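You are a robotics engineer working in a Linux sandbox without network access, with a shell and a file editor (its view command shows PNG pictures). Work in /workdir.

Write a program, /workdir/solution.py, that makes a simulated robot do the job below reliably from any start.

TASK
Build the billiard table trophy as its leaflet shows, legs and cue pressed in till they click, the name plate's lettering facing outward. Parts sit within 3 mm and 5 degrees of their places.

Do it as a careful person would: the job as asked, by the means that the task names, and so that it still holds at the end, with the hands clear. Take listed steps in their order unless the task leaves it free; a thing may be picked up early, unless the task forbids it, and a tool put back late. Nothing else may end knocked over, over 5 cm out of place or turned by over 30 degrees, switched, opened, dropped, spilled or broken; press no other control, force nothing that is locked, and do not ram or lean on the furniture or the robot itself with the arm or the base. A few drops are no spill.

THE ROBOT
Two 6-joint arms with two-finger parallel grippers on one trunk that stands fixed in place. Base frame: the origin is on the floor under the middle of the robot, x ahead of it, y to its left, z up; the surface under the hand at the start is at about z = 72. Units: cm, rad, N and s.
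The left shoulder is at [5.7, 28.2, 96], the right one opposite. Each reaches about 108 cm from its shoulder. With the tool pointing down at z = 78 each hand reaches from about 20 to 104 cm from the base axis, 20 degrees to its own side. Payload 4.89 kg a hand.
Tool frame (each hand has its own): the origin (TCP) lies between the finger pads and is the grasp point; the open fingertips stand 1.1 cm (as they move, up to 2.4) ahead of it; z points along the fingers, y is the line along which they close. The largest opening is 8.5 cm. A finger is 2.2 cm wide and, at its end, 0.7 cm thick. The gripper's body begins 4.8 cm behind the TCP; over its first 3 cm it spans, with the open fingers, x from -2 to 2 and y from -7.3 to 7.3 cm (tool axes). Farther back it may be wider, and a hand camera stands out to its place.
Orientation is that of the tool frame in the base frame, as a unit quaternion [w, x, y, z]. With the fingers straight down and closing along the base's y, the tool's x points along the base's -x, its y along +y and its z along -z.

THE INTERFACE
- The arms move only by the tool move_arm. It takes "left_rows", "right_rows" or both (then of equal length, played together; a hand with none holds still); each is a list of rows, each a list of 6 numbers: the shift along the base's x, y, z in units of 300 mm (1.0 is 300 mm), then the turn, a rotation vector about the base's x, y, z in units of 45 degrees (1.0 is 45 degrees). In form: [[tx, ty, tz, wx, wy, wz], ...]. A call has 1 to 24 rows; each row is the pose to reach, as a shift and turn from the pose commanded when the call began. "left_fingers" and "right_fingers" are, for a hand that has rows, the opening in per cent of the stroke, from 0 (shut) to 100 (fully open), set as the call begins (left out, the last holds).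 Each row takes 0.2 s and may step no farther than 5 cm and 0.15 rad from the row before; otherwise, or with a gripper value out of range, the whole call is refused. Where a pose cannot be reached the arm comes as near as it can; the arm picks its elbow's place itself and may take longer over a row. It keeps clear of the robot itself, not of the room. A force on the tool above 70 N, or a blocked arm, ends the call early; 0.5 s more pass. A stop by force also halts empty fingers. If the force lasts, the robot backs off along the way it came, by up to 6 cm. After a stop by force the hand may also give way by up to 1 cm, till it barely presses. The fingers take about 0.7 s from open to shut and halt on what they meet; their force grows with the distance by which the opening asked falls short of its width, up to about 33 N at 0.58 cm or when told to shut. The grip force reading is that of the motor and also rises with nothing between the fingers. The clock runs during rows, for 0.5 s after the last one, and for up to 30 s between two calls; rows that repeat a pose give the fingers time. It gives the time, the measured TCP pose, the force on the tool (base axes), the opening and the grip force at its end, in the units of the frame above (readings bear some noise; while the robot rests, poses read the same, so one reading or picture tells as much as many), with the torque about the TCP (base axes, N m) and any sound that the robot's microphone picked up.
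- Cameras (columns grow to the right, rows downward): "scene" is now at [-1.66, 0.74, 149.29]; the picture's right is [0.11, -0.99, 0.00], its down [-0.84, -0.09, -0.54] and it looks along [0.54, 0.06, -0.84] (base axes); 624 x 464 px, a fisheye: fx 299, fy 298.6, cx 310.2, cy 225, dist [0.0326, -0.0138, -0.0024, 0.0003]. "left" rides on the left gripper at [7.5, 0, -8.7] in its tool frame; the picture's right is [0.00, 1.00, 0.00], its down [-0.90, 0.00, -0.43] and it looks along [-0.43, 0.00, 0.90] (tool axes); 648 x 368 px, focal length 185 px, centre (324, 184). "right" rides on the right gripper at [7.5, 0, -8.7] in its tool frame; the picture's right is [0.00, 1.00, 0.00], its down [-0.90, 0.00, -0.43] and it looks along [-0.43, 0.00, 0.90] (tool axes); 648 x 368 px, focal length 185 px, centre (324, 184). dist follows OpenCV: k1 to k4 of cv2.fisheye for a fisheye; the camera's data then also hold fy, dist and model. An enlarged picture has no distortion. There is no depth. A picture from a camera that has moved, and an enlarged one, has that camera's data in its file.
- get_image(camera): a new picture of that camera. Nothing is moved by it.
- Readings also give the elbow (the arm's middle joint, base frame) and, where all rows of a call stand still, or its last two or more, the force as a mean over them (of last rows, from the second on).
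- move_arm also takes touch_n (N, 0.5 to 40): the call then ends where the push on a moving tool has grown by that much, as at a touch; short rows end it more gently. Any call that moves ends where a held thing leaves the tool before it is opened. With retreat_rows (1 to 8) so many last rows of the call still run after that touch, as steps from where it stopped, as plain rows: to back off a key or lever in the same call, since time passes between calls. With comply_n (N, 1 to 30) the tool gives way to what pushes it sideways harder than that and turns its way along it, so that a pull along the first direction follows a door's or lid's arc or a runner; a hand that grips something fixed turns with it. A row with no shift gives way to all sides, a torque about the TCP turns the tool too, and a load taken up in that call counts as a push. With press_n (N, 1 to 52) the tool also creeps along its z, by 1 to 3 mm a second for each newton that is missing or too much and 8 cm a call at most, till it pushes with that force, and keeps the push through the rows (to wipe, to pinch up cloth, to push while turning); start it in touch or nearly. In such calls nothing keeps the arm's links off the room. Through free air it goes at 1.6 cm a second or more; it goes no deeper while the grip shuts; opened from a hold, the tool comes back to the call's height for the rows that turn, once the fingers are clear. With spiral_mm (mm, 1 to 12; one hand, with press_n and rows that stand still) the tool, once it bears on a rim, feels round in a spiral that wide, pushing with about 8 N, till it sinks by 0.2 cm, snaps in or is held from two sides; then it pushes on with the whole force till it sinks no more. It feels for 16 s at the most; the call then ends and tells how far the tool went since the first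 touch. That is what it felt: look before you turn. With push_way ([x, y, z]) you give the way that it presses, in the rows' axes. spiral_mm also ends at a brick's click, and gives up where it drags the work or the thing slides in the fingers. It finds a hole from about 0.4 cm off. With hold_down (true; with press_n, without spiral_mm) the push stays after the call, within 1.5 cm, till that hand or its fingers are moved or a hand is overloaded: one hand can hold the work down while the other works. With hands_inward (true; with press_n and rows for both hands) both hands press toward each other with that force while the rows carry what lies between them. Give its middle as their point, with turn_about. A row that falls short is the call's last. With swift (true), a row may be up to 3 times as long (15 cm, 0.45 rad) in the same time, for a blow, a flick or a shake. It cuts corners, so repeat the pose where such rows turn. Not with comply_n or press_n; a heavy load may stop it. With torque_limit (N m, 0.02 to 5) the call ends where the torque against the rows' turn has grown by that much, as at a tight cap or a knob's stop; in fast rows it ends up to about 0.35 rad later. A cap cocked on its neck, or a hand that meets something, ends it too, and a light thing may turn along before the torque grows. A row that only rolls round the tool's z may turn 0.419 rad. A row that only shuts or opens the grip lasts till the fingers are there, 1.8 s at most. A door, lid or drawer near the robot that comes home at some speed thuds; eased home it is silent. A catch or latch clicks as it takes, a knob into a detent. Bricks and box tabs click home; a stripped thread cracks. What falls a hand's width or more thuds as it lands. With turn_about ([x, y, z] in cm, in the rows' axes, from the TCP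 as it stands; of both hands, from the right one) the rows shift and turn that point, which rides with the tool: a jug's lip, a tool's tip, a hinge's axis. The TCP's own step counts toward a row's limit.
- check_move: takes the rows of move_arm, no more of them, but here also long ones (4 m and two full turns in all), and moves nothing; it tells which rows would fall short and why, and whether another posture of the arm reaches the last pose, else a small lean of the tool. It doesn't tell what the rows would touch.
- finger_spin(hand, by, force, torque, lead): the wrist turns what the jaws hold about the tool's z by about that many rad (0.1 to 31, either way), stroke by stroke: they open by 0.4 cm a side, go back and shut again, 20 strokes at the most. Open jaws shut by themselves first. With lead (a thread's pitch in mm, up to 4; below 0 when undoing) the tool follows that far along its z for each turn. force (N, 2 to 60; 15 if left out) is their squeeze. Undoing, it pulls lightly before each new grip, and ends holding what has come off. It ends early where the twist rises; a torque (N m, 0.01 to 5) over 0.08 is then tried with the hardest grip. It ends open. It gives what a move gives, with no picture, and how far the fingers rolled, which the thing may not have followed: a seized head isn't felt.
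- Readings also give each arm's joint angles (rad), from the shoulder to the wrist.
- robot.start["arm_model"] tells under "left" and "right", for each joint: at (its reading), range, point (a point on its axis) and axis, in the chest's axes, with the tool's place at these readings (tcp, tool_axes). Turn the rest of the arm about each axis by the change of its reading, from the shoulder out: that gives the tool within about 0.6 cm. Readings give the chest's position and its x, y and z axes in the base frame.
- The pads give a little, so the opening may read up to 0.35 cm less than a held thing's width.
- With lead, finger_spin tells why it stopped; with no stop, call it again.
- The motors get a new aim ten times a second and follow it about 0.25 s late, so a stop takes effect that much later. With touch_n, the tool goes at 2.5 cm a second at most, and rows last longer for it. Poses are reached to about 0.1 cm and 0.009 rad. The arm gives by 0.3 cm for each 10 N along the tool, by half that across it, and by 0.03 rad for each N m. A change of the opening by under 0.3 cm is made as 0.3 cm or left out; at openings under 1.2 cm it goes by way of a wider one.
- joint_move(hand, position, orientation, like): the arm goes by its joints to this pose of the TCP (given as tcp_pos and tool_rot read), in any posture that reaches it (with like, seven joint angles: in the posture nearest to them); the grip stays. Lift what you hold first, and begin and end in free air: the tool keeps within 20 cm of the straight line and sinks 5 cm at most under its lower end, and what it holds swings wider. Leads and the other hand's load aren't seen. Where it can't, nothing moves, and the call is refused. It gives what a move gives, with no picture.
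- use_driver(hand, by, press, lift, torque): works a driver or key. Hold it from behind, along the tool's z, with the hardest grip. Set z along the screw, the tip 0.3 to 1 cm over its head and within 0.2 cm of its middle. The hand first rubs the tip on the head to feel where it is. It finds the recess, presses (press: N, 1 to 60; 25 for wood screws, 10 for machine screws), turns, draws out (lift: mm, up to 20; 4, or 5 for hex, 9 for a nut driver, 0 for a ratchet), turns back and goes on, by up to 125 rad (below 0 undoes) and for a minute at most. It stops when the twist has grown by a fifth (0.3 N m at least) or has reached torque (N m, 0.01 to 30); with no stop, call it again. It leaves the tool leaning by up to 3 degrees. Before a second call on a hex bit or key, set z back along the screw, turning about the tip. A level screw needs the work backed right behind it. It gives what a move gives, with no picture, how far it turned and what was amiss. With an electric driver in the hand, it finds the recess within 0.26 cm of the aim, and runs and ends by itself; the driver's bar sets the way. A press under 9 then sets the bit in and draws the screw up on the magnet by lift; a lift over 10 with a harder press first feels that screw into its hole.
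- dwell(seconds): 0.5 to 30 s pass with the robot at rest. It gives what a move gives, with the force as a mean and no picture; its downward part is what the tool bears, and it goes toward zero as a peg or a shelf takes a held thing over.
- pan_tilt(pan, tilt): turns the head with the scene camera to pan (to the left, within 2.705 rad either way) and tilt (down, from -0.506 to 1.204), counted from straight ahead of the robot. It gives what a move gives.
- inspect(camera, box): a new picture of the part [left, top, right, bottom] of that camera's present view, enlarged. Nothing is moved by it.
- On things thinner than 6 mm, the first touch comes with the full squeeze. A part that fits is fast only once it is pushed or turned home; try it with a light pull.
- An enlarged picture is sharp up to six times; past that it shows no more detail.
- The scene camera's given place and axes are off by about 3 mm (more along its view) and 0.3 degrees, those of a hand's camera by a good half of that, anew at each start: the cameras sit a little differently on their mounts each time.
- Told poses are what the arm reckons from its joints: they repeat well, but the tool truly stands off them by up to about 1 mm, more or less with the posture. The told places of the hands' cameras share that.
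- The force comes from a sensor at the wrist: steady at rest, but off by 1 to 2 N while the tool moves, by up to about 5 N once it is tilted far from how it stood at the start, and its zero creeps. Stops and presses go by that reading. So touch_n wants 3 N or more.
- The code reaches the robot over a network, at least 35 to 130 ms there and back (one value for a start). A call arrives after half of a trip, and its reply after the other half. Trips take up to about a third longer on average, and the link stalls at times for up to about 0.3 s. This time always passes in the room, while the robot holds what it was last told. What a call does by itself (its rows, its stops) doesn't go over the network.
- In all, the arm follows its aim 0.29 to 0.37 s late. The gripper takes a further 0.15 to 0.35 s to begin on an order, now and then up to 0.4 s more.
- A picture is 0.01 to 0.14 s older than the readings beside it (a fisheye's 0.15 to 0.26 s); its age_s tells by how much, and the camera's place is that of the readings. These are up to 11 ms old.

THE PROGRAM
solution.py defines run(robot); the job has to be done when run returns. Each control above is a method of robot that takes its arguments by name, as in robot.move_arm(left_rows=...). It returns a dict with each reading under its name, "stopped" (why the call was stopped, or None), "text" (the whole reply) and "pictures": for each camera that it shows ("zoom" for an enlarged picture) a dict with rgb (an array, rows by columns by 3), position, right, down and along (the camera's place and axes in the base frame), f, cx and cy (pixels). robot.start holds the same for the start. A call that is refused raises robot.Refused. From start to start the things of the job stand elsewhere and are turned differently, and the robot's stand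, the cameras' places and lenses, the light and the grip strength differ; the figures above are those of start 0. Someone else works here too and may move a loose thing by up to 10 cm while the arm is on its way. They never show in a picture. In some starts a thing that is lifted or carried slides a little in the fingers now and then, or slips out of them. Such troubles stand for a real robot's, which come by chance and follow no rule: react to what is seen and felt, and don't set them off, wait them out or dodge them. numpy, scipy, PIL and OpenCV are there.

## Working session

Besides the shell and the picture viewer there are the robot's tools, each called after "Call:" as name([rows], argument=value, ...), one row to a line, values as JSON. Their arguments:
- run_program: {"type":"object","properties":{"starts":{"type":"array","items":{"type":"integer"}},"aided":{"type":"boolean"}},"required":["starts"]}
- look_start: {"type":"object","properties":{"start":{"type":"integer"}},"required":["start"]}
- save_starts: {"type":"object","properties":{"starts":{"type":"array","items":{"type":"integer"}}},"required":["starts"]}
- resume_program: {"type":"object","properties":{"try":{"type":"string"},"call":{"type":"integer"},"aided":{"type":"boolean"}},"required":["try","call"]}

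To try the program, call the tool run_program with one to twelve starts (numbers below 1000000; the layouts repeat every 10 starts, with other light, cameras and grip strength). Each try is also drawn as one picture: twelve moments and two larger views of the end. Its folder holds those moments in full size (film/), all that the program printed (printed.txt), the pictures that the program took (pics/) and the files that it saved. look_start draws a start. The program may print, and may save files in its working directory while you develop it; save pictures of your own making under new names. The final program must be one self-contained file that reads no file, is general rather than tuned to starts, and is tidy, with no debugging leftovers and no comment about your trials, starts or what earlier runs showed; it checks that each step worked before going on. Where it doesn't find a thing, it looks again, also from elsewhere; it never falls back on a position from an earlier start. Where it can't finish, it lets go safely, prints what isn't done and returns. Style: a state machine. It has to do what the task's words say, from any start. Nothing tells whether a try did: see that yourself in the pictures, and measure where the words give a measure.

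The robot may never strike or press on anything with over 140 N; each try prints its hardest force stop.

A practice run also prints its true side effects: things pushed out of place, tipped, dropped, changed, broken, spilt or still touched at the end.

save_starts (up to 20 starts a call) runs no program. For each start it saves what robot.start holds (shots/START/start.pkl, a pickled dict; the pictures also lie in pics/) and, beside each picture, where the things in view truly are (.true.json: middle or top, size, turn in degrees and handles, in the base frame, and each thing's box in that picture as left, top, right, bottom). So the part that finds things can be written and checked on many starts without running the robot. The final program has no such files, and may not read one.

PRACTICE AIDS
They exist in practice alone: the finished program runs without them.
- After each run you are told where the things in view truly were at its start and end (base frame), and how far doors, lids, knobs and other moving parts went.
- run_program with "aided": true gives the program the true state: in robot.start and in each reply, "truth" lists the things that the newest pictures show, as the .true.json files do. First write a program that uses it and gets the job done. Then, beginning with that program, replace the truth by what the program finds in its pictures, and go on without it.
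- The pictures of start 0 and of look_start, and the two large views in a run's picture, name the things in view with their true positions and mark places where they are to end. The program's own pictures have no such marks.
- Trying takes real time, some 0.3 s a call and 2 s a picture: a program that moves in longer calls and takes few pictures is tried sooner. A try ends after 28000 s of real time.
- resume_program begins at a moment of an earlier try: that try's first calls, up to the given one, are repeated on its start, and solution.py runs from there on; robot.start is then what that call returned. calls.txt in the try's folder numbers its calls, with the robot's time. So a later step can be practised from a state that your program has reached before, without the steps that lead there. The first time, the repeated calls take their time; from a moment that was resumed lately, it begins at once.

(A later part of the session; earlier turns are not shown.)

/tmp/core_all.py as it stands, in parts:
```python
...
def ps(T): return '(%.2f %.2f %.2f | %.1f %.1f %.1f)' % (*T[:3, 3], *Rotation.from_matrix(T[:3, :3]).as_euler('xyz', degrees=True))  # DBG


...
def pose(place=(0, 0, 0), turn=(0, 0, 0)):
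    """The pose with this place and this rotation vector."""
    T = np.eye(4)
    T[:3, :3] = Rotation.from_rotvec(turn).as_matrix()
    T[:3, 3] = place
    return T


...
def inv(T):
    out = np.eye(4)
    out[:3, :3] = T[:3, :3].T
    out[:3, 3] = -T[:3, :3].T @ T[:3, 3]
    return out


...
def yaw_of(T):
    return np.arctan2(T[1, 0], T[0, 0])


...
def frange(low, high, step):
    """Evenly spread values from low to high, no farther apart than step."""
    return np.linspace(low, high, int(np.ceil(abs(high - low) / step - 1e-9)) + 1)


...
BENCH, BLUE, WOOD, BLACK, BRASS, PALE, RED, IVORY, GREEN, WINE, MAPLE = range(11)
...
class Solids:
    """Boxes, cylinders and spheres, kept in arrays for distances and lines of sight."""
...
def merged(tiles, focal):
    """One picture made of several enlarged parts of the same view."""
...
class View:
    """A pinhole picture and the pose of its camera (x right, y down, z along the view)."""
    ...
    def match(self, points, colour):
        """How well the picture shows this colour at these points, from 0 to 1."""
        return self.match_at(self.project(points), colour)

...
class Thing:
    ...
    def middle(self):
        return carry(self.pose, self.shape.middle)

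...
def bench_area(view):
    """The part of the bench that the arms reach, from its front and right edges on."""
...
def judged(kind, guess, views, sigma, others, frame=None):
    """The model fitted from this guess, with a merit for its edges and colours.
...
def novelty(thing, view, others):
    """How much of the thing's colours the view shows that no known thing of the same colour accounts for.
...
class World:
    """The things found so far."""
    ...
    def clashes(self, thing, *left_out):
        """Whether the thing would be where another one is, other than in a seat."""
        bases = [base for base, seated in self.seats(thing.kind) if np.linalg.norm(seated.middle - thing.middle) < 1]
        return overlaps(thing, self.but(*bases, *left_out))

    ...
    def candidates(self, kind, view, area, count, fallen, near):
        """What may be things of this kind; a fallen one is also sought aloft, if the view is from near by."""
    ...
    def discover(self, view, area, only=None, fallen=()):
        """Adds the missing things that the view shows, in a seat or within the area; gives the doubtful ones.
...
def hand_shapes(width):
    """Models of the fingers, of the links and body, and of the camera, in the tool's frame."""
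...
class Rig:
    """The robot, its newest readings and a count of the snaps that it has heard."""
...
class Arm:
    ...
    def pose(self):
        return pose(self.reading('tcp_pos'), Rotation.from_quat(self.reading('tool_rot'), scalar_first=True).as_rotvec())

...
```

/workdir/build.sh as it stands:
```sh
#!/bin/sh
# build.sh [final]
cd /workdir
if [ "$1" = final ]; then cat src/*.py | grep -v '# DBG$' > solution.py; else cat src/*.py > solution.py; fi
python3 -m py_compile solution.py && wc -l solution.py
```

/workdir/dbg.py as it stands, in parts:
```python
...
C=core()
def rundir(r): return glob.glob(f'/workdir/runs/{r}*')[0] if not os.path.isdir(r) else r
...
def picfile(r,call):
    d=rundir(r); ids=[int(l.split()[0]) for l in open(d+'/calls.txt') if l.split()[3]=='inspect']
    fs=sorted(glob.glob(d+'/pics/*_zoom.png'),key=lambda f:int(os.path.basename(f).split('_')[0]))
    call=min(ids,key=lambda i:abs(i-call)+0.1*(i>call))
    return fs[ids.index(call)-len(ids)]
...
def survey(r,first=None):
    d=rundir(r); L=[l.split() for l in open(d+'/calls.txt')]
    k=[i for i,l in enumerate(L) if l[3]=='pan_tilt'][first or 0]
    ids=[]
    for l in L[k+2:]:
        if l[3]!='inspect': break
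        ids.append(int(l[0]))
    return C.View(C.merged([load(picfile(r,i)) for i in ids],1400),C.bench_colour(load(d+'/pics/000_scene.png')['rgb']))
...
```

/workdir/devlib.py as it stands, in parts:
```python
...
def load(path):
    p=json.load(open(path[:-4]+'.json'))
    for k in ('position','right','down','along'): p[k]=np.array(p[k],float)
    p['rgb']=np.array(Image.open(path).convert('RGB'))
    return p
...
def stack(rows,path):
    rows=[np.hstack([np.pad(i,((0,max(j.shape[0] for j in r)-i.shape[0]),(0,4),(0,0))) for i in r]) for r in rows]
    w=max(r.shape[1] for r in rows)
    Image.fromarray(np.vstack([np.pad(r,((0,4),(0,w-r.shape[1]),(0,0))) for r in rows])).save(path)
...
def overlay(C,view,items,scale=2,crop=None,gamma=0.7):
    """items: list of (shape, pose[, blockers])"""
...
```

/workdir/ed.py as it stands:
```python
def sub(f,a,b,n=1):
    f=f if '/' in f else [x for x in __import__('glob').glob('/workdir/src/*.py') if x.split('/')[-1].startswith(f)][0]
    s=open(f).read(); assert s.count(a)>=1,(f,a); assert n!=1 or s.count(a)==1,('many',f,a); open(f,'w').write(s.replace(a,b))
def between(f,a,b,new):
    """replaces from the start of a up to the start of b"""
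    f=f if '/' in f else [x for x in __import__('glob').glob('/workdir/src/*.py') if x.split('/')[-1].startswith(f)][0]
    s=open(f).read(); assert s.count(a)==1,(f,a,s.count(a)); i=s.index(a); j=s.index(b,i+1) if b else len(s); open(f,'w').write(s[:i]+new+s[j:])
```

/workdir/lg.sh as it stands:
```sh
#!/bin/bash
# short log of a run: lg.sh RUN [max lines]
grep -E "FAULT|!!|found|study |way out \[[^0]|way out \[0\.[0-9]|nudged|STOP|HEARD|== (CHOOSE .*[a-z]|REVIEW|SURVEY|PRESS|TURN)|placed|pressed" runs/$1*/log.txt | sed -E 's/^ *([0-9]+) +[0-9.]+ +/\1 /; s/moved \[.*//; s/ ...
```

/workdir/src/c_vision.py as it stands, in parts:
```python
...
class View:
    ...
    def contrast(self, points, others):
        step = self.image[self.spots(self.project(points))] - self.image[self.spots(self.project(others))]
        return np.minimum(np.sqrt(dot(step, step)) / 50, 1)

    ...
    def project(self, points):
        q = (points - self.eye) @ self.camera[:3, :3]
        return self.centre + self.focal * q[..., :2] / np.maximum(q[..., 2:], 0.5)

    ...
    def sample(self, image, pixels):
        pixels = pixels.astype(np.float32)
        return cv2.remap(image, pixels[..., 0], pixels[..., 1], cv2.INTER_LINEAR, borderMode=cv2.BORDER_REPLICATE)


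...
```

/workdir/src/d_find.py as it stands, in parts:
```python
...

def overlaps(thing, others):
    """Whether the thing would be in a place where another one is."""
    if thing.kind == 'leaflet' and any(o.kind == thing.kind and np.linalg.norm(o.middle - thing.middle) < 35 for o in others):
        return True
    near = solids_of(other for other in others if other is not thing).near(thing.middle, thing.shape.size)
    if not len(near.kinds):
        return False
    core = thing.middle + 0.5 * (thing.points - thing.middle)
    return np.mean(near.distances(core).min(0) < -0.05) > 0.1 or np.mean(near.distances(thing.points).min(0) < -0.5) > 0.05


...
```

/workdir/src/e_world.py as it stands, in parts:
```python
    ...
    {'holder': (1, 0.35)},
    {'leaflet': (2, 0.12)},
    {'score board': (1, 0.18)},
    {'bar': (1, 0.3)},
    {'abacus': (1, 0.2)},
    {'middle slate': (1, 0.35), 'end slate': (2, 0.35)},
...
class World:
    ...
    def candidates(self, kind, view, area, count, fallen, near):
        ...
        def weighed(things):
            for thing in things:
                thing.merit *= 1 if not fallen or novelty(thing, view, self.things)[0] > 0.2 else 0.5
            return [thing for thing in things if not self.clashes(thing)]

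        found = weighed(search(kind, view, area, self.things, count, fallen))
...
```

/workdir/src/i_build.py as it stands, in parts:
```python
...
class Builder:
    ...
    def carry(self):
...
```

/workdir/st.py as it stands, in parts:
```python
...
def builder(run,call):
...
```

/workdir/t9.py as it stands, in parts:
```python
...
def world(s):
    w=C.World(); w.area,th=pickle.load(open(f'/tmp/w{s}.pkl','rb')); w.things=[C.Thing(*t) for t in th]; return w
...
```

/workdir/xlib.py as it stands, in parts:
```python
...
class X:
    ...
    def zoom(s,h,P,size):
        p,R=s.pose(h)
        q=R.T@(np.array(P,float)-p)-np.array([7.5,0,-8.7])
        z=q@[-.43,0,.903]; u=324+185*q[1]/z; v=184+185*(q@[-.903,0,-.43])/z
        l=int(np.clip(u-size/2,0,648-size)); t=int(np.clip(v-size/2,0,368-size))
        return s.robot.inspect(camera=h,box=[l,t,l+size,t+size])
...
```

```bash
cd /workdir; for r in runs/0[2-4][3579]_* runs/042_*; do [ -f $r/log.txt ] && echo ${r#runs/} $(sed -n 2p $r/log.txt | grep -oE "(plh|let|scd|abs|whl)\([^)]*\)[0-9]*" | tr '\n' ' '); done | awk '{n=$1; sub(/.*start/,"",n); print n%10, $0}' | sort -n | cut -d' ' -f2- | cut -c1-150; python3 - <<'E'
from PIL import Image
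import glob
a=Image.open('runs/042_start77/pics/006_zoom.png'); print(a.size)
fs=sorted(glob.glob('runs/042_start77/pics/*zoom.png')); print(fs[:3],len(fs))
E
cat dbg.py | head -30
```

```text
023_start30
025_start30
027_start40 plh(70 11 73)81 let(104 10 85)58 let(103 78 85)44 scd(87 58 80)37 abs(71 77 82)34 whl(57 19 73)64
033_start50 plh(70 11 73)65 let(102 10 85)66 let(103 78 85)38 scd(87 58 80)36 abs(71 77 82)35 whl(57 19 73)62
035_start60 plh(69 10 73)85 let(101 9 85)56 let(101 76 85)47 scd(85 56 80)38 abs(69 75 82)35 whl(56 18 73)54
042_start70 plh(70 11 73)82 let(101 10 85)68 let(102 77 85)48 scd(86 57 80)38 abs(70 77 82)35 whl(57 19 73)58
027_start31 plh(68 5 73)71 let(105 4 85)60 let(104 73 85)40 scd(85 49 80)52 abs(72 72 81)43 whl(80 3 73)85
029_start41 plh(67 5 73)83 let(102 3 85)67 let(103 72 85)53 scd(83 48 80)42 abs(71 71 81)41 whl(79 3 73)69
033_start51 plh(67 4 73)82 let(104 4 85)62 let(100 71 85)44 scd(82 48 80)43 abs(69 71 81)37 whl(79 3 73)81
035_start61 plh(67 5 73)82 let(102 4 85)41 let(102 73 85)35 scd(83 49 80)41 abs(70 72 82)44 whl(79 4 73)81
042_start71 plh(68 5 73)84 let(103 3 85)58 let(104 72 85)50 scd(84 48 80)41 abs(71 71 81)45 whl(80 3 73)74
027_start32 plh(63 0 73)82 let(96 10 85)40 let(97 62 85)23 scd(76 43 80)35 abs(65 66 81)38 whl(77 28 75)63
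029_start42 plh(63 0 73)85 let(99 10 85)66 let(97 62 85)32 scd(78 44 80)37 abs(65 67 82)37 whl(77 28 75)64
033_start52 plh(63 0 73)89 let(96 10 85)45 let(115 55 85)30 scd(78 44 80)41 abs(65 67 81)42 whl(77 28 75)79
035_start62 plh(63 -0 73)75 let(96 10 85)53 let(96 67 85)52 scd(77 43 80)42 abs(64 66 81)33 whl(77 28 75)66
042_start72 plh(63 -0 73)82 let(98 9 85)60 let(98 67 85)57 scd(78 43 80)47 abs(65 66 81)42 whl(77 28 75)67
027_start33 plh(68 5 73)88 let(102 72 85)52 let(102 1 85)49 scd(83 49 80)42 abs(70 71 81)44 whl(91 14 73)72
029_start43 plh(68 4 73)87 let(102 0 85)63 let(103 72 85)47 scd(83 48 80)41 abs(70 71 81)43 whl(92 14 73)84
033_start53 plh(68 4 73)91 let(101 0 85)58 let(102 71 85)51 scd(83 48 80)40 abs(70 71 81)43 whl(91 13 73)78
035_start63 plh(68 4 73)90 let(101 -0 85)67 let(102 71 85)54 scd(83 48 80)37 abs(70 70 81)41 whl(91 13 73)74
042_start73 plh(68 4 73)78 let(102 -0 85)58 let(100 70 85)54 scd(82 47 80)34 abs(70 70 81)38 whl(91 13 73)64
027_start34 plh(75 -1 73)85 let(105 -2 85)66 let(107 67 85)54 scd(88 43 80)44 abs(75 66 81)49 whl(63 17 73)56
029_start44 plh(75 -0 73)79 let(107 -1 85)55 let(109 68 85)27 scd(90 44 80)41 abs(76 67 82)42 whl(63 18 73)55
033_start54 plh(74 -1 73)82 let(106 65 85)45 let(106 -2 85)41 scd(88 43 80)42 abs(75 65 82)37 whl(63 17 73)64
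035_start64 plh(74 -0 73)85 let(105 -1 85)63 let(106 67 85)37 scd(88 44 80)43 abs(75 66 81)46 whl(62 18 73)56
042_start74 plh(74 -1 73)82 let(105 -2 85)57 let(106 66 85)46 scd(88 43 80)45 abs(75 66 81)50 whl(62 18 73)66
027_start25 plh(78 11 73)83 let(110 10 85)56 let(110 76 85)45 scd(91 53 80)32 abs(79 76 82)45 whl(102 37 73)59
029_start35 plh(79 11 73)84 let(110 10 85)62 let(112 77 85)53 scd(93 54 80)40 abs(80 77 81)50 whl(103 37 73)58
029_start45 plh(79 11 73)89 let(112 77 85)52 let(111 10 85)49 scd(93 54 80)39 abs(80 76 81)46
033_start55 plh(79 11 73)82 let(111 10 85)56 let(112 77 85)51 scd(93 53 80)44 abs(79 76 81)39 whl(103 37 73)61
035_start65 plh(79 10 73)88 let(111 9 85)63 let(112 76 85)51 scd(93 53 80)41 abs(80 75 81)43 whl(103 36 73)59
037_start65
042_start75 plh(79 11 73)85 let(113 78 85)54 let(111 10 85)53 scd(94 54 80)38 abs(81 77 81)48 whl(104 37 73)63
027_start26 plh(67 -0 73)71 let(100 66 85)51 let(100 -1 85)47 scd(82 43 80)45 abs(69 66 81)38 whl(81 -8 74)67
029_start36 plh(68 0 73)83 let(101 -1 85)64 let(103 68 85)52 scd(83 44 80)41 abs(70 67 81)42 whl(82 -8 74)63
029_start46 plh(68 -0 73)81 let(103 -1 85)57 let(103 67 85)46 scd(83 43 80)41 abs(70 66 81)39 whl(82 -9 74)80
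033_start56 plh(68 -1 73)83 let(101 -2 85)67 let(102 66 85)43 scd(83 43 80)42 abs(71 66 81)43 whl(82 -9 74)57
035_start66 plh(68 -0 73)79 let(101 -2 85)53 let(102 66 85)52 scd(83 43 80)45 abs(70 66 81)41 whl(82 -9 74)60
039_start66
042_start76 plh(69 -1 73)80 let(103 -2 85)56 let(103 67 85)50 scd(83 43 80)40 abs(71 66 81)36 whl(82 -9 74)74
027_start27 plh(68 -5 73)61 let(104 -4 85)52 let(103 63 85)47 scd(83 39 80)40 abs(70 62 81)44 whl(79 -9 73)84
029_start37
029_start47 plh(69 -5 73)81 let(102 -5 85)61 let(103 62 85)55 scd(83 38 80)35 abs(71 61 81)44 whl(79 -9 73)85
033_start57 plh(67 -6 73)75 let(101 -5 85)55 let(100 60 85)53 scd(82 38 80)43 abs(70 61 81)41 whl(77 -9 73)87
035_start67 plh(68 -6 73)82 let(102 -5 85)53 let(103 61 85)45 scd(83 38 80)40 abs(70 61 81)45 whl(78 -10 73)94
042_start77 plh(68 -5 73)84 let(102 -5 85)63 let(117 66 85)47 scd(82 38 80)42 abs(70 61 81)44 whl(108 60 73)46
027_start28 plh(68 5 73)84 let(104 5 85)70 let(103 72 85)47 scd(83 49 80)40 abs(71 72 81)43
029_start38 plh(68 5 73)86 let(104 4 85)65 let(102 72 85)55 scd(83 48 80)43 abs(70 71 81)42 whl(53 39 73)70
033_start48 plh(68 5 73)85 let(102 5 85)65 let(101 72 85)46 scd(83 49 80)40 abs(70 72 81)43 whl(53 40 73)70
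035_start58 plh(69 5 73)86 let(105 5 85)52 let(103 73 85)48 scd(84 49 80)38 abs(70 72 81)42 whl(54 39 73)72
042_start68 plh(68 4 73)86 let(103 71 85)56 let(103 3 85)56 scd(83 48 80)44 abs(71 71 81)39 whl(54 38 73)69
027_start29 plh(79 5 73)88 let(111 10 85)52 let(113 72 85)44 scd(93 48 80)39 abs(81 71 81)48 whl(62 29 73)65
029_start39 plh(78 5 73)83 let(111 11 85)58 let(110 71 85)43 scd(92 48 80)39 abs(80 71 81)48 whl(62 29 73)62
033_start49 plh(79 6 73)90 let(111 11 85)65 let(113 74 85)54 scd(94 50 80)41 abs(80 72 81)47 whl(63 30 73)62
035_start59 plh(78 5 73)79 let(109 70 85)45 let(110 10 85)40 scd(91 47 80)36 abs(78 70 81)34 whl(61 29 73)63
042_start69 plh(79 5 73)90 let(111 10 85)52 let(111 71 85)43 scd(93 48 80)41 abs(80 71 81)38 whl(63 29 73)63
(624, 624)
['runs/042_start77/pics/006_zoom.png', 'runs/042_start77/pics/007_zoom.png', 'runs/042_start77/pics/008_zoom.png'] 312
"""dbg.py RUN out idx...   draws recorded fits;  dbg.py RUN list [from to]"""
import sys,pickle,os
from devlib import *
C=core()
def rundir(r): return glob.glob(f'/workdir/runs/{r}*')[0] if not os.path.isdir(r) else r
def records(r):
    out=[]
    with open(rundir(r)+'/fits.pkl','rb') as f:
        while True:
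            try: out.append(pickle.load(f))
            except EOFError: return out
def solids(d): return C.Solids(d['poses'],d['halves'],d['kinds'])
def picfile(r,call):
    d=rundir(r); ids=[int(l.split()[0]) for l in open(d+'/calls.txt') if l.split()[3]=='inspect']
    fs=sorted(glob.glob(d+'/pics/*_zoom.png'),key=lambda f:int(os.path.basename(f).split('_')[0]))
    call=min(ids,key=lambda i:abs(i-call)+0.1*(i>call))
    return fs[ids.index(call)-len(ids)]
def views(r,rec):
    out=[]
    for i,cam,bench,bl in rec['views']:
        f=[picfile(r,i)]
        v=C.View(load(f[0]),bench,blockers=solids(bl)); v.camera=cam; out.append(v)
    return out
def shape(kind):
    if kind in C.SHAPES: return C.SHAPES[kind]
    s=C.Shape().add(C.SHAPES['plinth'],np.eye(4))
    for st in C.leaflet_steps()[:kind+1]:
        if st.kind not in C.BALLS: s.add(C.SHAPES[st.kind],st.seat)
    return s.done()
def survey(r,first=None):
```

```bash
cd /workdir; sed -n 30,60p dbg.py | cut -c1-200; cat t26.py | cut -c1-220; cat st.py | cut -c1-200
```

```text
def survey(r,first=None):
    d=rundir(r); L=[l.split() for l in open(d+'/calls.txt')]
    k=[i for i,l in enumerate(L) if l[3]=='pan_tilt'][first or 0]
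    ids=[]
    for l in L[k+2:]:
        if l[3]!='inspect': break
        ids.append(int(l[0]))
    return C.View(C.merged([load(picfile(r,i)) for i in ids],1400),C.bench_colour(load(d+'/pics/000_scene.png')['rgb']))
if __name__=='__main__':
    r=sys.argv[1]; R=records(r)
    if sys.argv[2]=='list':
        a,b=map(int,sys.argv[3:5])
        print(' '.join(f"{i}:{x['call']}:{x['kind']}" for i,x in enumerate(R) if a<=x['call']<=b))
    else:
        ims=[]
        for a in sys.argv[2:]:
            call,kind,*k=a.split(':'); k=int(k[0]) if k else 0
            rec=[x for x in R if x['call']==int(call) and str(x['kind']).startswith(kind)][-1]
            v=views(r,rec)[k]; ims.append(overlay(C,v,[(shape(rec['kind']),rec['pose'],solids(rec['blockers']))],1))
        stack([ims[i:i+2] for i in range(0,len(ims),2)],'/tmp/m.png')
# survey regression: new discover vs the logged result
import sys,re,time
from dbg import *
for d in sorted(glob.glob('runs/0*'))[int(sys.argv[1])::2]:
    if not os.path.exists(d+'/log.txt'): continue
    L=[l for l in open(d+'/log.txt') if ' plh(' in l]
    if not L or int(L[0].split()[0])!=11: continue
    old=[(k,np.array([float(x),float(y)]),int(m)) for k,x,y,z,m in re.findall(r'(\w+)\((-?\d+) (-?\d+) (\d+)\)(\d+)',L[0])]
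    try: v=survey(d)
    except Exception: continue
    t0=time.time(); W=C.World(); W.area=C.bench_area(v); W.discover(v,W.area)
    new=[(t.kind[:2]+t.kind[-1],t.middle[:2],int(100*t.merit)) for t in W.things]
    diff=lambda A,B:[(k,tuple(np.rint(p).astype(int).tolist()),m) for k,p,m in A if not any(k==j and np.linalg.norm(p-q)<1.5 for j,q,_ in B)]
    print(d[5:],'%.0fs'%(time.time()-t0),'lost',diff(old,new),'new',diff(new,old),flush=True)
"""offline Builder from a dumped state"""
import pickle,glob,types
from devlib import *
C=core()
def builder(run,call):
    d=glob.glob(f'/workdir/runs/{run}*')[0]
    S=pickle.load(open(f'{d}/state{call}.pkl','rb'))
    robot=types.SimpleNamespace(start=pickle.load(open(sorted(glob.glob('/workdir/shots/*/start.pkl'))[0],'rb')))
    B=C.Builder(robot)
    B.world.area=S['area']; B.world.things=[C.Thing(k,p,m,1.0,e) for k,p,m,e in S['things']]
    for s,i in zip(B.steps,S['parts']): s.part=None if i is None else B.world.things[i]
    B.scene=types.SimpleNamespace(eye=np.array([-1.,0,149])); return B
```

```bash
cd /workdir; cat > t45.py <<'E'
import sys,time
from dbg import *
ims=[]
for run in sys.argv[1:]:
    v=survey(run); W=C.World(); W.area=C.bench_area(v)
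    t=time.time(); W.discover(v,W.area,{'plinth','holder'})
    f=sorted(W.candidates('leaflet',v,W.area,24,False,False),key=lambda t:-t.merit)
    print(run,'%.1fs'%(time.time()-t),' '.join('(%.0f %.0f %.0f)%.0f'%(*t.middle[:2],np.degrees(C.yaw_of(t.pose)),100*t.merit) for t in f))
    left=[t for t in f if t.middle[1]>35][:1]+[t for t in f if t.middle[1]<35][:1]
    ims.append(overlay(C,v,[(t.shape,t.pose,C.Solids()) for t in left],1))
stack([ims],'/tmp/m.png')
from PIL import Image
im=Image.open('/tmp/m.png'); print(im.size); im.thumbnail((1700,900)); im.save('/tmp/m.png')
E
python3 t45.py 042_start77 033_start52
```

```text
042_start77 12.8s (102 -5 -88)63 (117 66 -90)47 (119 -3 -88)40 (118 39 -89)36 (101 61 -90)36 (103 6 -88)30 (103 -16 -88)23 (101 72 -90)21 (100 62 -96)19 (102 36 -90)18 (101 19 -91)17 (102 -19 -88)17 (116 67 -80)16 (96 16 -88)16 (97 67 -71)13 (103 10 -96)12 (116 19 -77)12 (94 59 -97)12 (98 56 -102)10 (90 -7 -100)10 (97 21 -73)10 (105 79 -105)8 (113 50 -74)5
033_start52 12.5s (96 10 -90)45 (115 55 -90)30 (112 78 -90)29 (113 9 -90)28 (115 68 -91)24 (97 51 -90)24 (97 62 -90)23 (115 36 -90)22 (115 21 -90)22 (115 39 -88)20 (96 -11 -90)19 (96 2 -90)18 (97 41 -92)16 (115 -6 -91)15 (63 14 -90)15 (115 47 -86)14 (97 26 -93)14 (116 26 -89)13 (116 28 -99)13 (91 24 -70)13 (96 74 -95)12 (116 -13 -84)11 (93 17 -76)11
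(5292, 2646)
```

View /tmp/m.png

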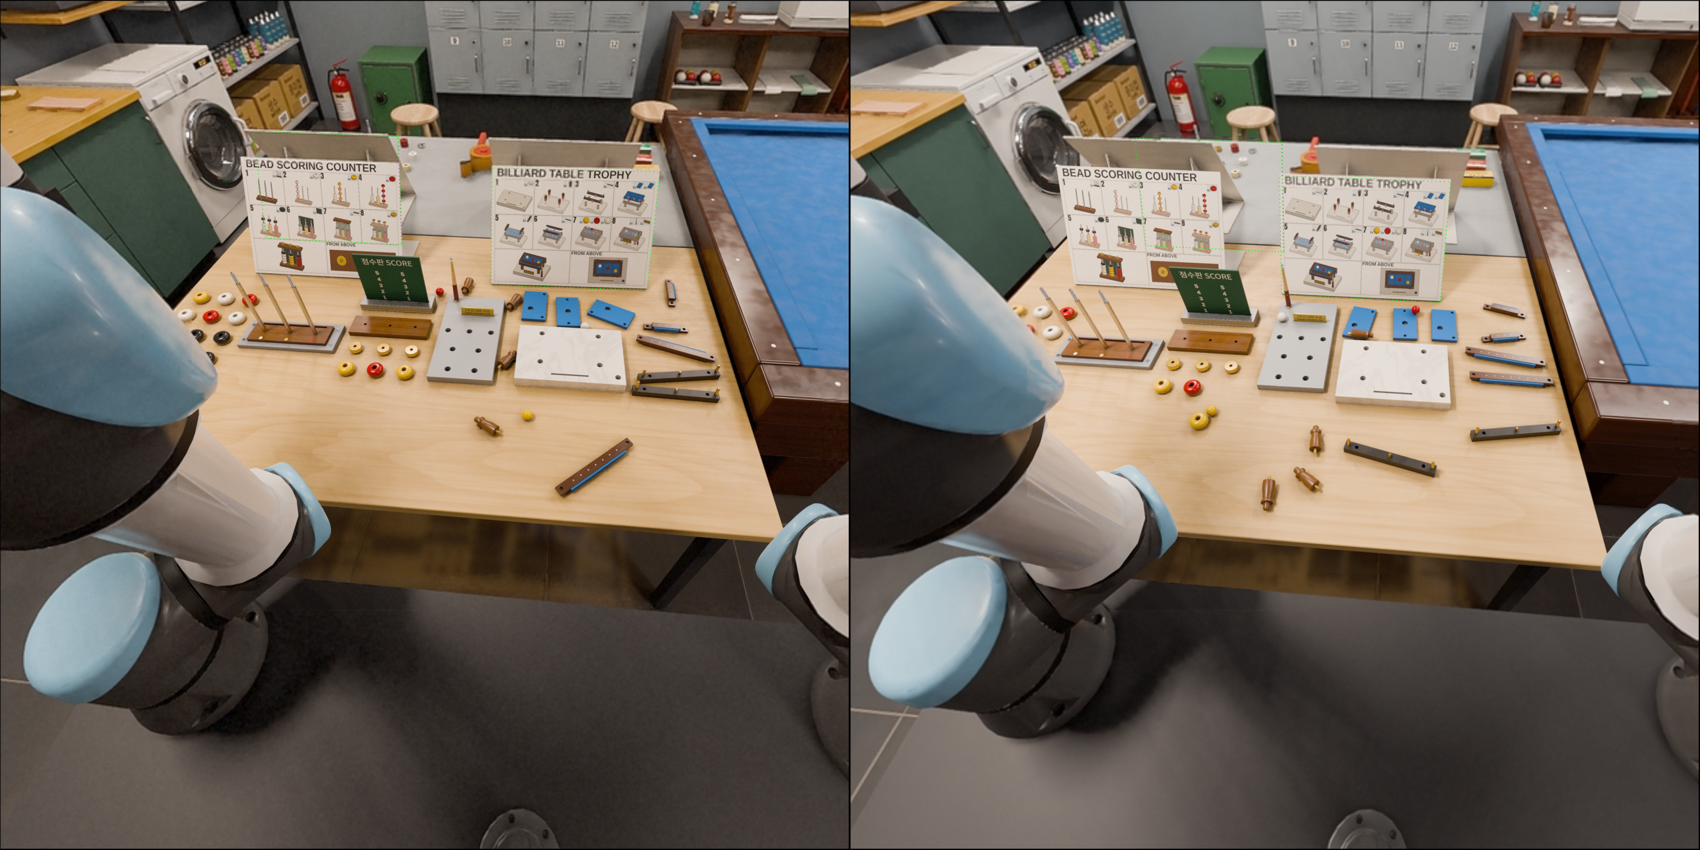

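```bash
cd /workdir; python3 - <<'E'
from ed import *
sub('d','''def overlaps(thing, others):''','''def footing(leaflet, view):
    """The share of bare bench that the view shows just before a leaflet's foot."""
    return view.match(carry(leaflet.pose, np.outer(frange(-20, 20, 1), X) - 2 * Y), BENCH).mean()


def overlaps(thing, others):''')
sub('e','''                thing.merit *= 1 if not fallen or novelty(thing, view, self.things)[0] > 0.2 else 0.5
''','''                thing.merit *= 1 if not fallen or novelty(thing, view, self.things)[0] > 0.2 else 0.5
                thing.merit *= min(1, 0.2 + 2 * footing(thing, view)) if kind == 'leaflet' else 1
''')
sub('e','''    {'leaflet': (2, 0.12)},
    {'score board': (1, 0.18)},
''','''    {'score board': (1, 0.18)},
    {'leaflet': (2, 0.12)},
''')
E
./build.sh; cat > t45.py <<'E'
import sys,time,re
from dbg import *
runs=['042_start77','033_start52','027_start32','029_start44']+[d[5:] for d in sorted(glob.glob('runs/042*')+glob.glob('runs/035*'))]
for run in runs[int(sys.argv[1])::2]:
    v=survey(run); W=C.World(); W.area=C.bench_area(v)
    W.discover(v,W.area,{'score board'})
    f=sorted(W.candidates('leaflet',v,W.area,24,False,False),key=lambda t:-t.merit)
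    print(run,' '.join('(%.0f %.0f)%.0f'%(*t.middle[:2],100*t.merit) for t in W.things),'|',' '.join('(%.0f %.0f %.0f)%.0f/%.0f'%(*t.middle[:2],np.degrees(C.yaw_of(t.pose)),100*t.merit,100*C.footing(t,v)) for t in f[:5]),flush=True)
E
(OMP_NUM_THREADS=1 python3 t45.py 0 > /tmp/a0 & OMP_NUM_THREADS=1 python3 t45.py 1 > /tmp/a1; wait); cat /tmp/a0 /tmp/a1
```

```text
2629 solution.py
042_start77 (82 38)42 | (102 62 -91)66/72 (102 -5 -88)63/86 (100 62 -93)49/75 (118 39 -89)36/57 (103 6 -88)30/91
027_start32 (76 43)35 | (96 10 -90)40/92 (97 63 -90)34/64 (97 75 -90)25/90 (96 26 -91)24/70 (115 47 -89)20/41
035_start58 (84 49)38 | (103 73 -88)64/71 (105 5 -91)53/100 (103 66 -90)31/55 (105 -4 -91)29/93 (101 79 -90)20/90
035_start60 (85 56)38 | (100 76 -90)60/73 (101 9 -89)56/85 (102 34 -90)26/92 (100 1 -89)24/41 (70 23 -89)18/43
035_start62 (77 43)42 | (96 67 -90)68/72 (96 10 -91)53/96 (96 26 -91)31/83 (96 51 -91)31/56 (96 21 -90)30/93
035_start64 (88 44)43 | (107 67 -89)73/70 (105 -1 -89)53/53 (107 78 -90)28/94 (104 20 -89)27/52 (105 7 -88)25/49
035_start66 (83 43)45 | (101 -2 -91)53/98 (101 66 -93)52/72 (101 66 -90)44/71 (96 63 -90)36/70 (102 -11 -91)35/96
042_start68 (83 48)44 | (103 71 -90)76/69 (103 3 -91)56/100 (98 69 -93)36/74 (104 -5 -91)33/95 (103 82 -92)31/94
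042_start70 (86 57)38 | (101 10 -90)68/56 (102 77 -89)61/71 (102 21 -90)28/85 (103 52 -90)26/64 (102 35 -90)24/81
042_start72 (78 43)47 | (98 67 -90)71/71 (98 9 -91)60/96 (115 43 -90)38/34 (98 25 -89)36/82 (97 51 -89)35/54
042_start74 (88 43)45 | (106 66 -90)62/72 (105 -2 -89)57/50 (107 62 -90)34/61 (105 9 -89)27/51 (107 -13 -89)25/100
042_start76 (83 43)40 | (103 67 -91)65/68 (103 -2 -91)56/80 (104 78 -90)31/92 (103 9 -91)31/99 (103 19 -91)27/97
033_start52 (78 44)41 | (96 10 -90)45/93 (115 55 -90)30/47 (97 51 -90)29/55 (97 63 -91)28/60 (98 26 -92)26/79
029_start44 (90 44)41 | (107 -1 -89)55/53 (107 67 -88)54/73 (107 67 -88)54/73 (107 10 -89)25/54 (108 74 -96)19/94
035_start59 (91 47)36 | (109 70 -91)62/72 (109 70 -91)62/72 (110 10 -94)46/90 (109 75 -90)28/82 (111 31 -98)22/68
035_start61 (83 49)41 | (102 73 -90)46/73 (102 4 -89)41/97 (102 11 -89)17/97 (113 46 -93)17/60 (101 66 -96)15/59
035_start63 (83 48)37 | (102 71 -90)73/69 (101 -0 -92)67/90 (103 11 -92)33/86 (103 -9 -92)33/98 (104 21 -94)26/77
035_start65 (93 53)36 | (112 76 -90)67/68 (111 9 -90)62/56 (112 17 -90)30/98 (112 -2 -90)29/100 (106 74 -93)25/76
035_start67 (83 38)40 | (101 61 -90)56/72 (102 61 -92)55/71 (102 -5 -89)53/86 (102 6 -88)24/78 (101 16 -88)23/63
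042_start69 (93 48)41 | (111 71 -90)59/72 (111 71 -90)59/72 (111 10 -93)52/72 (113 31 -94)32/68 (111 79 -90)27/92
042_start71 (84 48)41 | (104 72 -89)68/72 (103 3 -89)58/96 (98 70 -92)37/76 (104 66 -90)31/57 (105 11 -90)28/96
042_start73 (82 47)34 | (100 70 -91)74/71 (102 -0 -92)58/89 (100 78 -90)31/86 (100 77 -90)30/84 (117 43 -91)28/67
042_start75 (94 54)38 | (113 78 -88)73/69 (111 10 -89)53/56 (111 77 -91)51/71 (112 2 -90)28/71 (113 52 -90)24/49
042_start77 (82 38)42 | (102 62 -91)66/72 (102 -5 -88)63/86 (100 62 -93)49/75 (118 39 -89)36/57 (103 6 -88)30/91
```

```bash
cd /workdir; ./lg.sh 042_start68 200 | awk '/CHOOSE cue/{p=1} p' | cut -c1-120 | head -70; grep -E "STOP|HEARD [^s]" runs/042_*/log.txt | cut -c6-150 | head -30
```

```text
601 == CHOOSE cue
614 HEARD thud
614 STOP stopped in row 24 (left hand): the held thing left the tool; the commanded pose is now the measured one [0.4, -
614 !! it moved in the fingers
616 !! slipped out of the fingers
636 !! not found
636 == SURVEY 
651 study cue (47.24 11.96 72.49 | 49.2 74.6 70.6) 0.09 
867 !! not found
867 == SURVEY 
882 study cue (49.82 7.02 72.54 | 2.4 77.0 -12.8) 0.79 
882 == REVIEW 
897 STOP stopped in row 7 (left hand): the held thing left the tool; the commanded pose is now the measured one [0.7, 1.
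897 !! it moved in the fingers
899 !! slipped out of the fingers
909 found cue (49.60 6.89 72.44 | 0.5 76.4 -14.3) 0.76
913 study cue (49.56 6.91 72.52 | 0.7 77.3 -14.2) 0.75 
913 == REVIEW 
946 HEARD snap
952 placed (-0.02 -0.08 0.07 | 0.2 -0.2 -0.0) merit 0.86 [-0.08 0.02 0.07]
952 == CHOOSE name plate
967 STOP stopped in row 24 (left hand): the held thing left the tool; the commanded pose is now the measured one [2.6, 0
967 !! it moved in the fingers
969 !! slipped out of the fingers
979 found plate (56.15 5.70 72.03 | -90.0 0.0 -89.9) 0.92
983 study plate (56.16 5.70 72.13 | -90.0 -0.1 -89.8) 0.65 
983 == REVIEW 
988 !! the plate has to be moved first
997 == TURN_OVER 
998 !! cannot be passed on as it is held
1012 found plate (45.46 8.11 71.93 | -90.0 -0.1 -135.4) 0.88
1016 study plate (45.44 8.15 72.14 | -90.0 -0.0 -135.6) 0.75 
1016 == REVIEW 
1021 !! the plate has to be moved first
1033 == TURN_OVER 
1036 STOP stopped in row 16 (left hand): the held thing left the tool; the commanded pose is now the measured one [2.2, 
1036 !! it moved in the fingers
1038 !! slipped out of the fingers
1049 found plate (46.58 -1.43 72.06 | -90.0 0.1 -90.9) 0.93
1053 study plate (46.55 -1.43 72.18 | -90.0 0.0 -90.8) 0.88 
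1053 == REVIEW 
1058 !! the plate has to be moved first
1069 == TURN_OVER 
1100 placed (-0.06 -0.01 -0.11 | 0.1 -0.1 -0.1) merit 0.73 [-0. 0.06 -0.12 -0.01 0.06 -0.1 ]
1100 == REVIEW 
042_start68/log.txt:614 909.7     HEARD thud
042_start68/log.txt:614 909.7     STOP stopped in row 24 (left hand): the held thing left the tool; the commanded pose is now the measured one [0
042_start68/log.txt:897 1576.0     STOP stopped in row 7 (left hand): the held thing left the tool; the commanded pose is now the measured one [0
042_start68/log.txt:967 1674.8     STOP stopped in row 24 (left hand): the held thing left the tool; the commanded pose is now the measured one [
042_start68/log.txt:1036 1771.4     STOP stopped in row 16 (left hand): the held thing left the tool; the commanded pose is now the measured one 
042_start71/log.txt:674 1079.4     STOP stopped in row 12 (left hand): the held thing left the tool; the commanded pose is now the measured one [
042_start75/log.txt: 82 166.7     STOP stopped in row 6 (left hand): the held thing left the tool; the commanded pose is now the measured one [1.
042_start75/log.txt:659 1084.8     STOP stopped in row 7 (left hand): the held thing left the tool; the commanded pose is now the measured one [1
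042_start75/log.txt:661 1087.6     STOP stopped in row 4 (left hand): the held thing left the tool; the commanded pose is now the measured one [0
042_start75/log.txt:688 1118.0     STOP stopped in row 5 (left hand): the held thing left the tool; the commanded pose is now the measured one [0
042_start76/log.txt:621 1154.9     HEARD thud
042_start76/log.txt:621 1154.9     STOP stopped in row 15 (right hand): the held thing left the tool; the commanded pose is now the measured one 
```

```bash
cd /workdir; grep -n "def contrast" -B22 -A8 src/c_vision.py | cut -d- -f2- | cut -c1-180; cat > t46.py <<'E'
import sys,time,re
from dbg import *
runs=['033_start52','027_start32','029_start44','042_start72','042_start77','035_start61']
for run in runs[int(sys.argv[1])::2]:
    v=survey(run); W=C.World(); W.area=C.bench_area(v)
    W.discover(v,W.area,{'score board'})
    f=sorted(W.candidates('leaflet',v,W.area,24,False,False),key=lambda t:-t.merit)
    def feats(t):
        line=np.outer(C.frange(-20,20,1),C.X); face=C.carry(t.pose,line+[0,.6,1.2]); before=C.carry(t.pose,line-2*C.Y)
        img=lambda p:np.stack([v.sample(v.image[...,k],v.project(p[None]))[0] for k in range(3)],-1)
        return '%.0f/%.0f/%.0f/%.0f'%(100*v.contrast(face,before).mean(),100*v.match(before,C.PALE).mean(),100*v.match(face,C.PALE).mean(),np.median(img(before)[:,2]-img(face)[:,2]))
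    print(run,' '.join('(%.0f %.0f)%.0f:%s'%(*t.middle[:2],100*t.merit,feats(t)) for t in f[:7]),flush=True)
E
(OMP_NUM_THREADS=1 python3 t46.py 0 > /tmp/a0 & OMP_NUM_THREADS=1 python3 t46.py 1 > /tmp/a1; wait); cat /tmp/a0 /tmp/a1; awk '$1>=614 && $1<=883' runs/042_start68/log.txt | grep -E "vantage|found|doubt|cue\(|study" | cut -c1-110 | awk '/vantage/{printf "\n%s", $0; next}{printf " | %s", $0}' | sed -E 's/ +/ /g; s/\| [0-9]+ [0-9.]+ doubt/|/g; s/\| -?[0-9.]+ -?[0-9.]+ -?[0-9.]+\)/)/g' | cut -c1-200
```

```text
    @cached_property
    def cells(self):
        """Each pixel's row in the table of colours."""
        cells = np.zeros(self.image.shape[:2], np.int32)
        for top in range(0, len(cells), 128):
            band, first = cells[top:top + 128], max(top - 1, 0)
            smooth = cv2.blur(self.image[first:top + 129], (3, 3))[top - first:][:128]
            red, green, blue = cv2.split(np.log(smooth / self.bench.astype(np.float32) + 0.04))
            for feature, low, scale, steps in zip((red - green, blue - green, green), COLOUR_LOW, COLOUR_SCALE, COLOUR_STEPS):
                band[:] = band * steps + np.clip(np.rint((feature - low) * scale), 0, steps - 1)
        return cells

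    def spots(self, pixels):
        return tuple(np.clip(np.rint(pixels[..., k]), 0, self.size[k] - 1).astype(int) for k in (1, 0))

    def match(self, points, colour):
        """How well the picture shows this colour at these points, from 0 to 1."""
        return self.match_at(self.project(points), colour)

    def match_at(self, pixels, colour):
        return COLOUR_TABLE.reshape(-1, MAPLE + 1)[self.cells[self.spots(pixels)], colour] * self.shows(pixels, 0)

109:    def contrast(self, points, others):
        step = self.image[self.spots(self.project(points))] - self.image[self.spots(self.project(others))]
        return np.minimum(np.sqrt(dot(step, step)) / 50, 1)

    @property
    def eye(self):
        return self.camera[:3, 3]

    def project(self, points):
033_start52 (96 10)45:98/22/60/-52 (115 55)30:53/51/50/15 (97 51)29:47/17/24/-1 (97 63)28:67/21/23/1 (98 26)26:70/24/46/-38 (115 36)22:52/54/53/10 (115 39)20:55/53/50/15
029_start44 (107 -1)55:98/23/77/-12 (107 67)54:76/21/65/-62 (107 67)54:76/21/66/-63 (107 10)25:85/23/68/-17 (108 74)19:84/25/70/-67 (108 -12)19:82/31/58/-17 (109 40)19:29/16/21/-0
042_start77 (102 62)66:79/24/56/-1 (102 -5)63:97/26/77/-54 (100 62)49:79/23/65/-61 (118 39)36:37/50/40/4 (103 6)30:91/28/63/-73 (101 72)24:84/25/70/-70 (102 19)23:67/22/42/-18
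027_start32 (96 10)40:98/25/62/-56 (97 63)34:70/18/34/-1 (97 75)25:76/21/44/1 (96 26)24:69/27/49/-41 (115 47)20:49/58/50/7 (115 36)19:47/61/54/13 (115 73)18:55/61/62/1
042_start72 (98 67)71:74/32/37/-1 (98 9)60:99/40/75/-76 (115 43)38:49/72/56/14 (98 25)36:72/29/60/-33 (97 51)35:46/24/27/0 (116 55)34:54/69/53/13 (98 73)34:83/38/43/12
035_start61 (102 73)46:78/25/30/-2 (102 4)41:95/27/56/-51 (102 11)17:84/26/49/-53 (113 46)17:54/10/35/-8 (101 66)15:69/18/31/-3 (102 -5)15:78/24/45/-36 (67 14)15:91/39/70/-51

616 912.9 vantage [51.3 12.36 72. ] left (53.19 11.71 86.00 ) | cue (59.24 14.54 74.45 ) 0.27 | cue (59.19 8.27 74.71 ) 0.19 | cue (58.68 -0.22 75.13 ) 0.19 | cue (58.87 15.72 74.90 ) 0.18
626 914.7 vantage [84.81 33.55 72. ] left (86.81 33.68 86.00 ) | cue (77.16 52.89 73.92 ) 0.15 | 636 935.2 !! not found | 647 973.8 cue(56 15 74)34 | 651 1011.6 study cue (47.24 11.96 72.49 ) 0.09 mov
651 1011.6 vantage [56. 14.95 72. ] left (57.93 14.44 86.00 ) | cue (59.01 21.18 72.79 ) 0.16 | cue (59.60 18.17 75.12 ) 0.12 | cue (59.20 0.77 74.57 ) 0.10
661 1017.9 vantage [98. 58. 72.] left (93.99 57.58 86.00 ) | cue (92.33 60.50 72.80 ) 0.13 | cue (91.81 51.33 72.79 ) 0.10 | cue (93.98 54.53 72.76 ) 0.10 | cue (92.32 52.28 72.80 ) 0.10
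671 1047.3 vantage [79. -2. 72.] left (80.85 -2.75 86.00 ) | cue (75.10 2.49 75.40 ) 0.19 | cue (62.21 -6.13 75.39 ) 0.12 | cue (74.86 15.79 77.34 ) 0.11
681 1082.5 vantage [79. 18. 72.] left (79.94 19.76 86.00 ) | cue (66.32 21.07 72.77 ) 0.11 | cue (68.83 21.01 72.78 ) 0.10 | cue (78.66 20.04 75.68 ) 0.10
691 1104.9 vantage [98. -2. 72.] right (88.58 -7.15 86.00 ) | cue (100.16 -11.50 72.81 ) 0.16
702 1142.8 vantage [98. 18. 72.] left (92.24 19.77 86.00 )
713 1164.0 vantage [98. 38. 72.] left (95.49 40.01 86.00 ) | cue (86.78 49.40 74.68 ) 0.13
723 1189.9 vantage [ 98. -22. 72.] right (93.46 -21.51 86.00 ) | cue (95.38 -31.47 72.78 ) 0.11 | cue (105.19 -31.25 72.78 ) 0.10 | cue (80.08 -32.89 72.79 ) 0.10
734 1226.0 vantage [79. 58. 72.] left (77.09 58.60 86.00 )
745 1250.7 vantage [79. 38. 72.] left (77.31 39.08 87.00 )
755 1284.1 vantage [ 41. -22. 72.] right (42.97 -21.64 86.00 ) | cue (55.19 -31.25 72.79 ) 0.11
766 1323.3 vantage [ 60. -22. 72.] right (60.90 -23.78 86.00 ) | cue (63.30 -30.85 72.78 ) 0.17 | cue (78.60 -30.87 72.78 ) 0.15 | cue (75.73 -30.88 72.79 ) 0.13 | cue (59.92 -30.89 72.79 ) 0.12
776 1330.8 vantage [ 79. -22. 72.] right (79.51 -20.07 86.00 ) | cue (74.58 -9.07 72.80 ) 0.13 | cue (83.66 -31.32 72.78 ) 0.10
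786 1342.5 vantage [41. -2. 72.] right (40.51 -0.06 86.00 ) | cue (32.40 -21.84 72.79 ) 0.11
796 1354.9 vantage [60. -2. 72.] right (61.81 -1.15 86.00 )
806 1363.7 vantage [41. 18. 72.] left (42.18 19.62 86.00 ) | cue (32.20 6.22 72.80 ) 0.10
817 1390.0 vantage [60. 18. 72.] left (61.96 17.62 86.00 ) | cue (48.69 7.66 72.79 ) 0.27 | cue (48.37 7.07 71.56 ) 0.24 | cue (57.43 3.90 72.81 ) 0.21 | cue (65.07 21.13 72.79 ) 0.16
827 1398.0 vantage [41. 38. 72.] left (42.92 38.55 86.00 )
837 1431.2 vantage [60. 38. 72.] left (61.97 38.35 86.00 ) | cue (71.71 37.00 73.38 ) 0.21 | cue (71.50 49.90 73.57 ) 0.14
847 1440.0 vantage [41. 58. 72.] left (42.42 59.41 86.00 )
857 1473.3 vantage [60. 58. 72.] left (59.64 59.97 86.00 ) | 867 1481.4 !! not found | 878 1518.8 cue(57 5 74)73 | 882 1556.2 study cue (49.82 7.02 72.54 ) 0.79 moved [-0.06 -0.14 0.16] 0.00
```

```bash
cd /workdir; python3 - <<'E'
from ed import *
between('d','def footing(','def overlaps(','''def footing(leaflet, view):
    """How clearly the view shows a leaflet's foot stand out from what lies before it, from 0 to 1."""
    foot = np.outer(frange(-20, 20, 1), X)
    return min(1, view.contrast(carry(leaflet.pose, foot + [0, 0.6, 1.2]), carry(leaflet.pose, foot - 2 * Y)).mean() / 0.75)


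''')
sub('e',"min(1, 0.2 + 2 * footing(thing, view)) if kind","footing(thing, view) ** 2 if kind")
E
./build.sh; cat > t47.py <<'E'
import sys,time,re
from dbg import *
from st import builder
run='042_start68'; d=rundir(run); L=[l.split() for l in open(d+'/calls.txt')]
B=builder(run,601); S=pickle.load(open(d+'/state601.pkl','rb'))
B.world.things=[t for t in B.world.things if t.kind!='cue']
def view(call):
    ids=[int(l[0]) for l in L if int(l[0])>call and l[3]=='inspect'][:9]
    pics=[load(picfile(run,i)) for i in ids]; p=C.merged(pics,pics[0]['f'])
    rig=C.Rig(__import__('types').SimpleNamespace(start=pickle.load(open(d+'/start.pkl','rb')))); k=0
    tool=C.View(p,S['views'][k]).told@C.inv(rig.arms[k].mount); f,b,_=C.hand_shapes(8.5); h=f.solids+b.solids
    return C.View(p,S['views'][k],S['errors'][k],C.Solids(tool@h.poses,h.halves+.08,h.kinds))
true=C.pose((49.82,7.02,72.54),C.Rotation.from_euler('xyz',[2.4,77,-12.8],degrees=True).as_rotvec())
if __name__=='__main__':
    ims=[]
    for call in (616,817):
        v=view(call); t=C.judged('cue',true,[v],[.3,.3,.3,.03,.03,.03],B.world.things); print(call,t.merit,t.seen,C.ps(t.pose),C.novelty(t,v,B.world.things),B.world.clashes(t))
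        ims.append(overlay(C,v,[(t.shape,true,C.Solids())],1))
    stack([ims],'/tmp/m.png')
    from PIL import Image
    im=Image.open('/tmp/m.png'); im.thumbnail((1500,800)); im.save('/tmp/m.png')
E
python3 t47.py
```

```text
2630 solution.py
616 0.001330885149725572 0.8906933166770769 (49.82 7.06 72.55 | 2.5 76.8 -12.8) (np.float64(0.23597450126139785), np.float64(-0.017314536477495403)) False
817 0.5745956353389104 1.0 (49.78 6.92 72.42 | 1.5 76.0 -13.0) (np.float64(0.7392530368117829), np.float64(0.006775495914998053)) False
```

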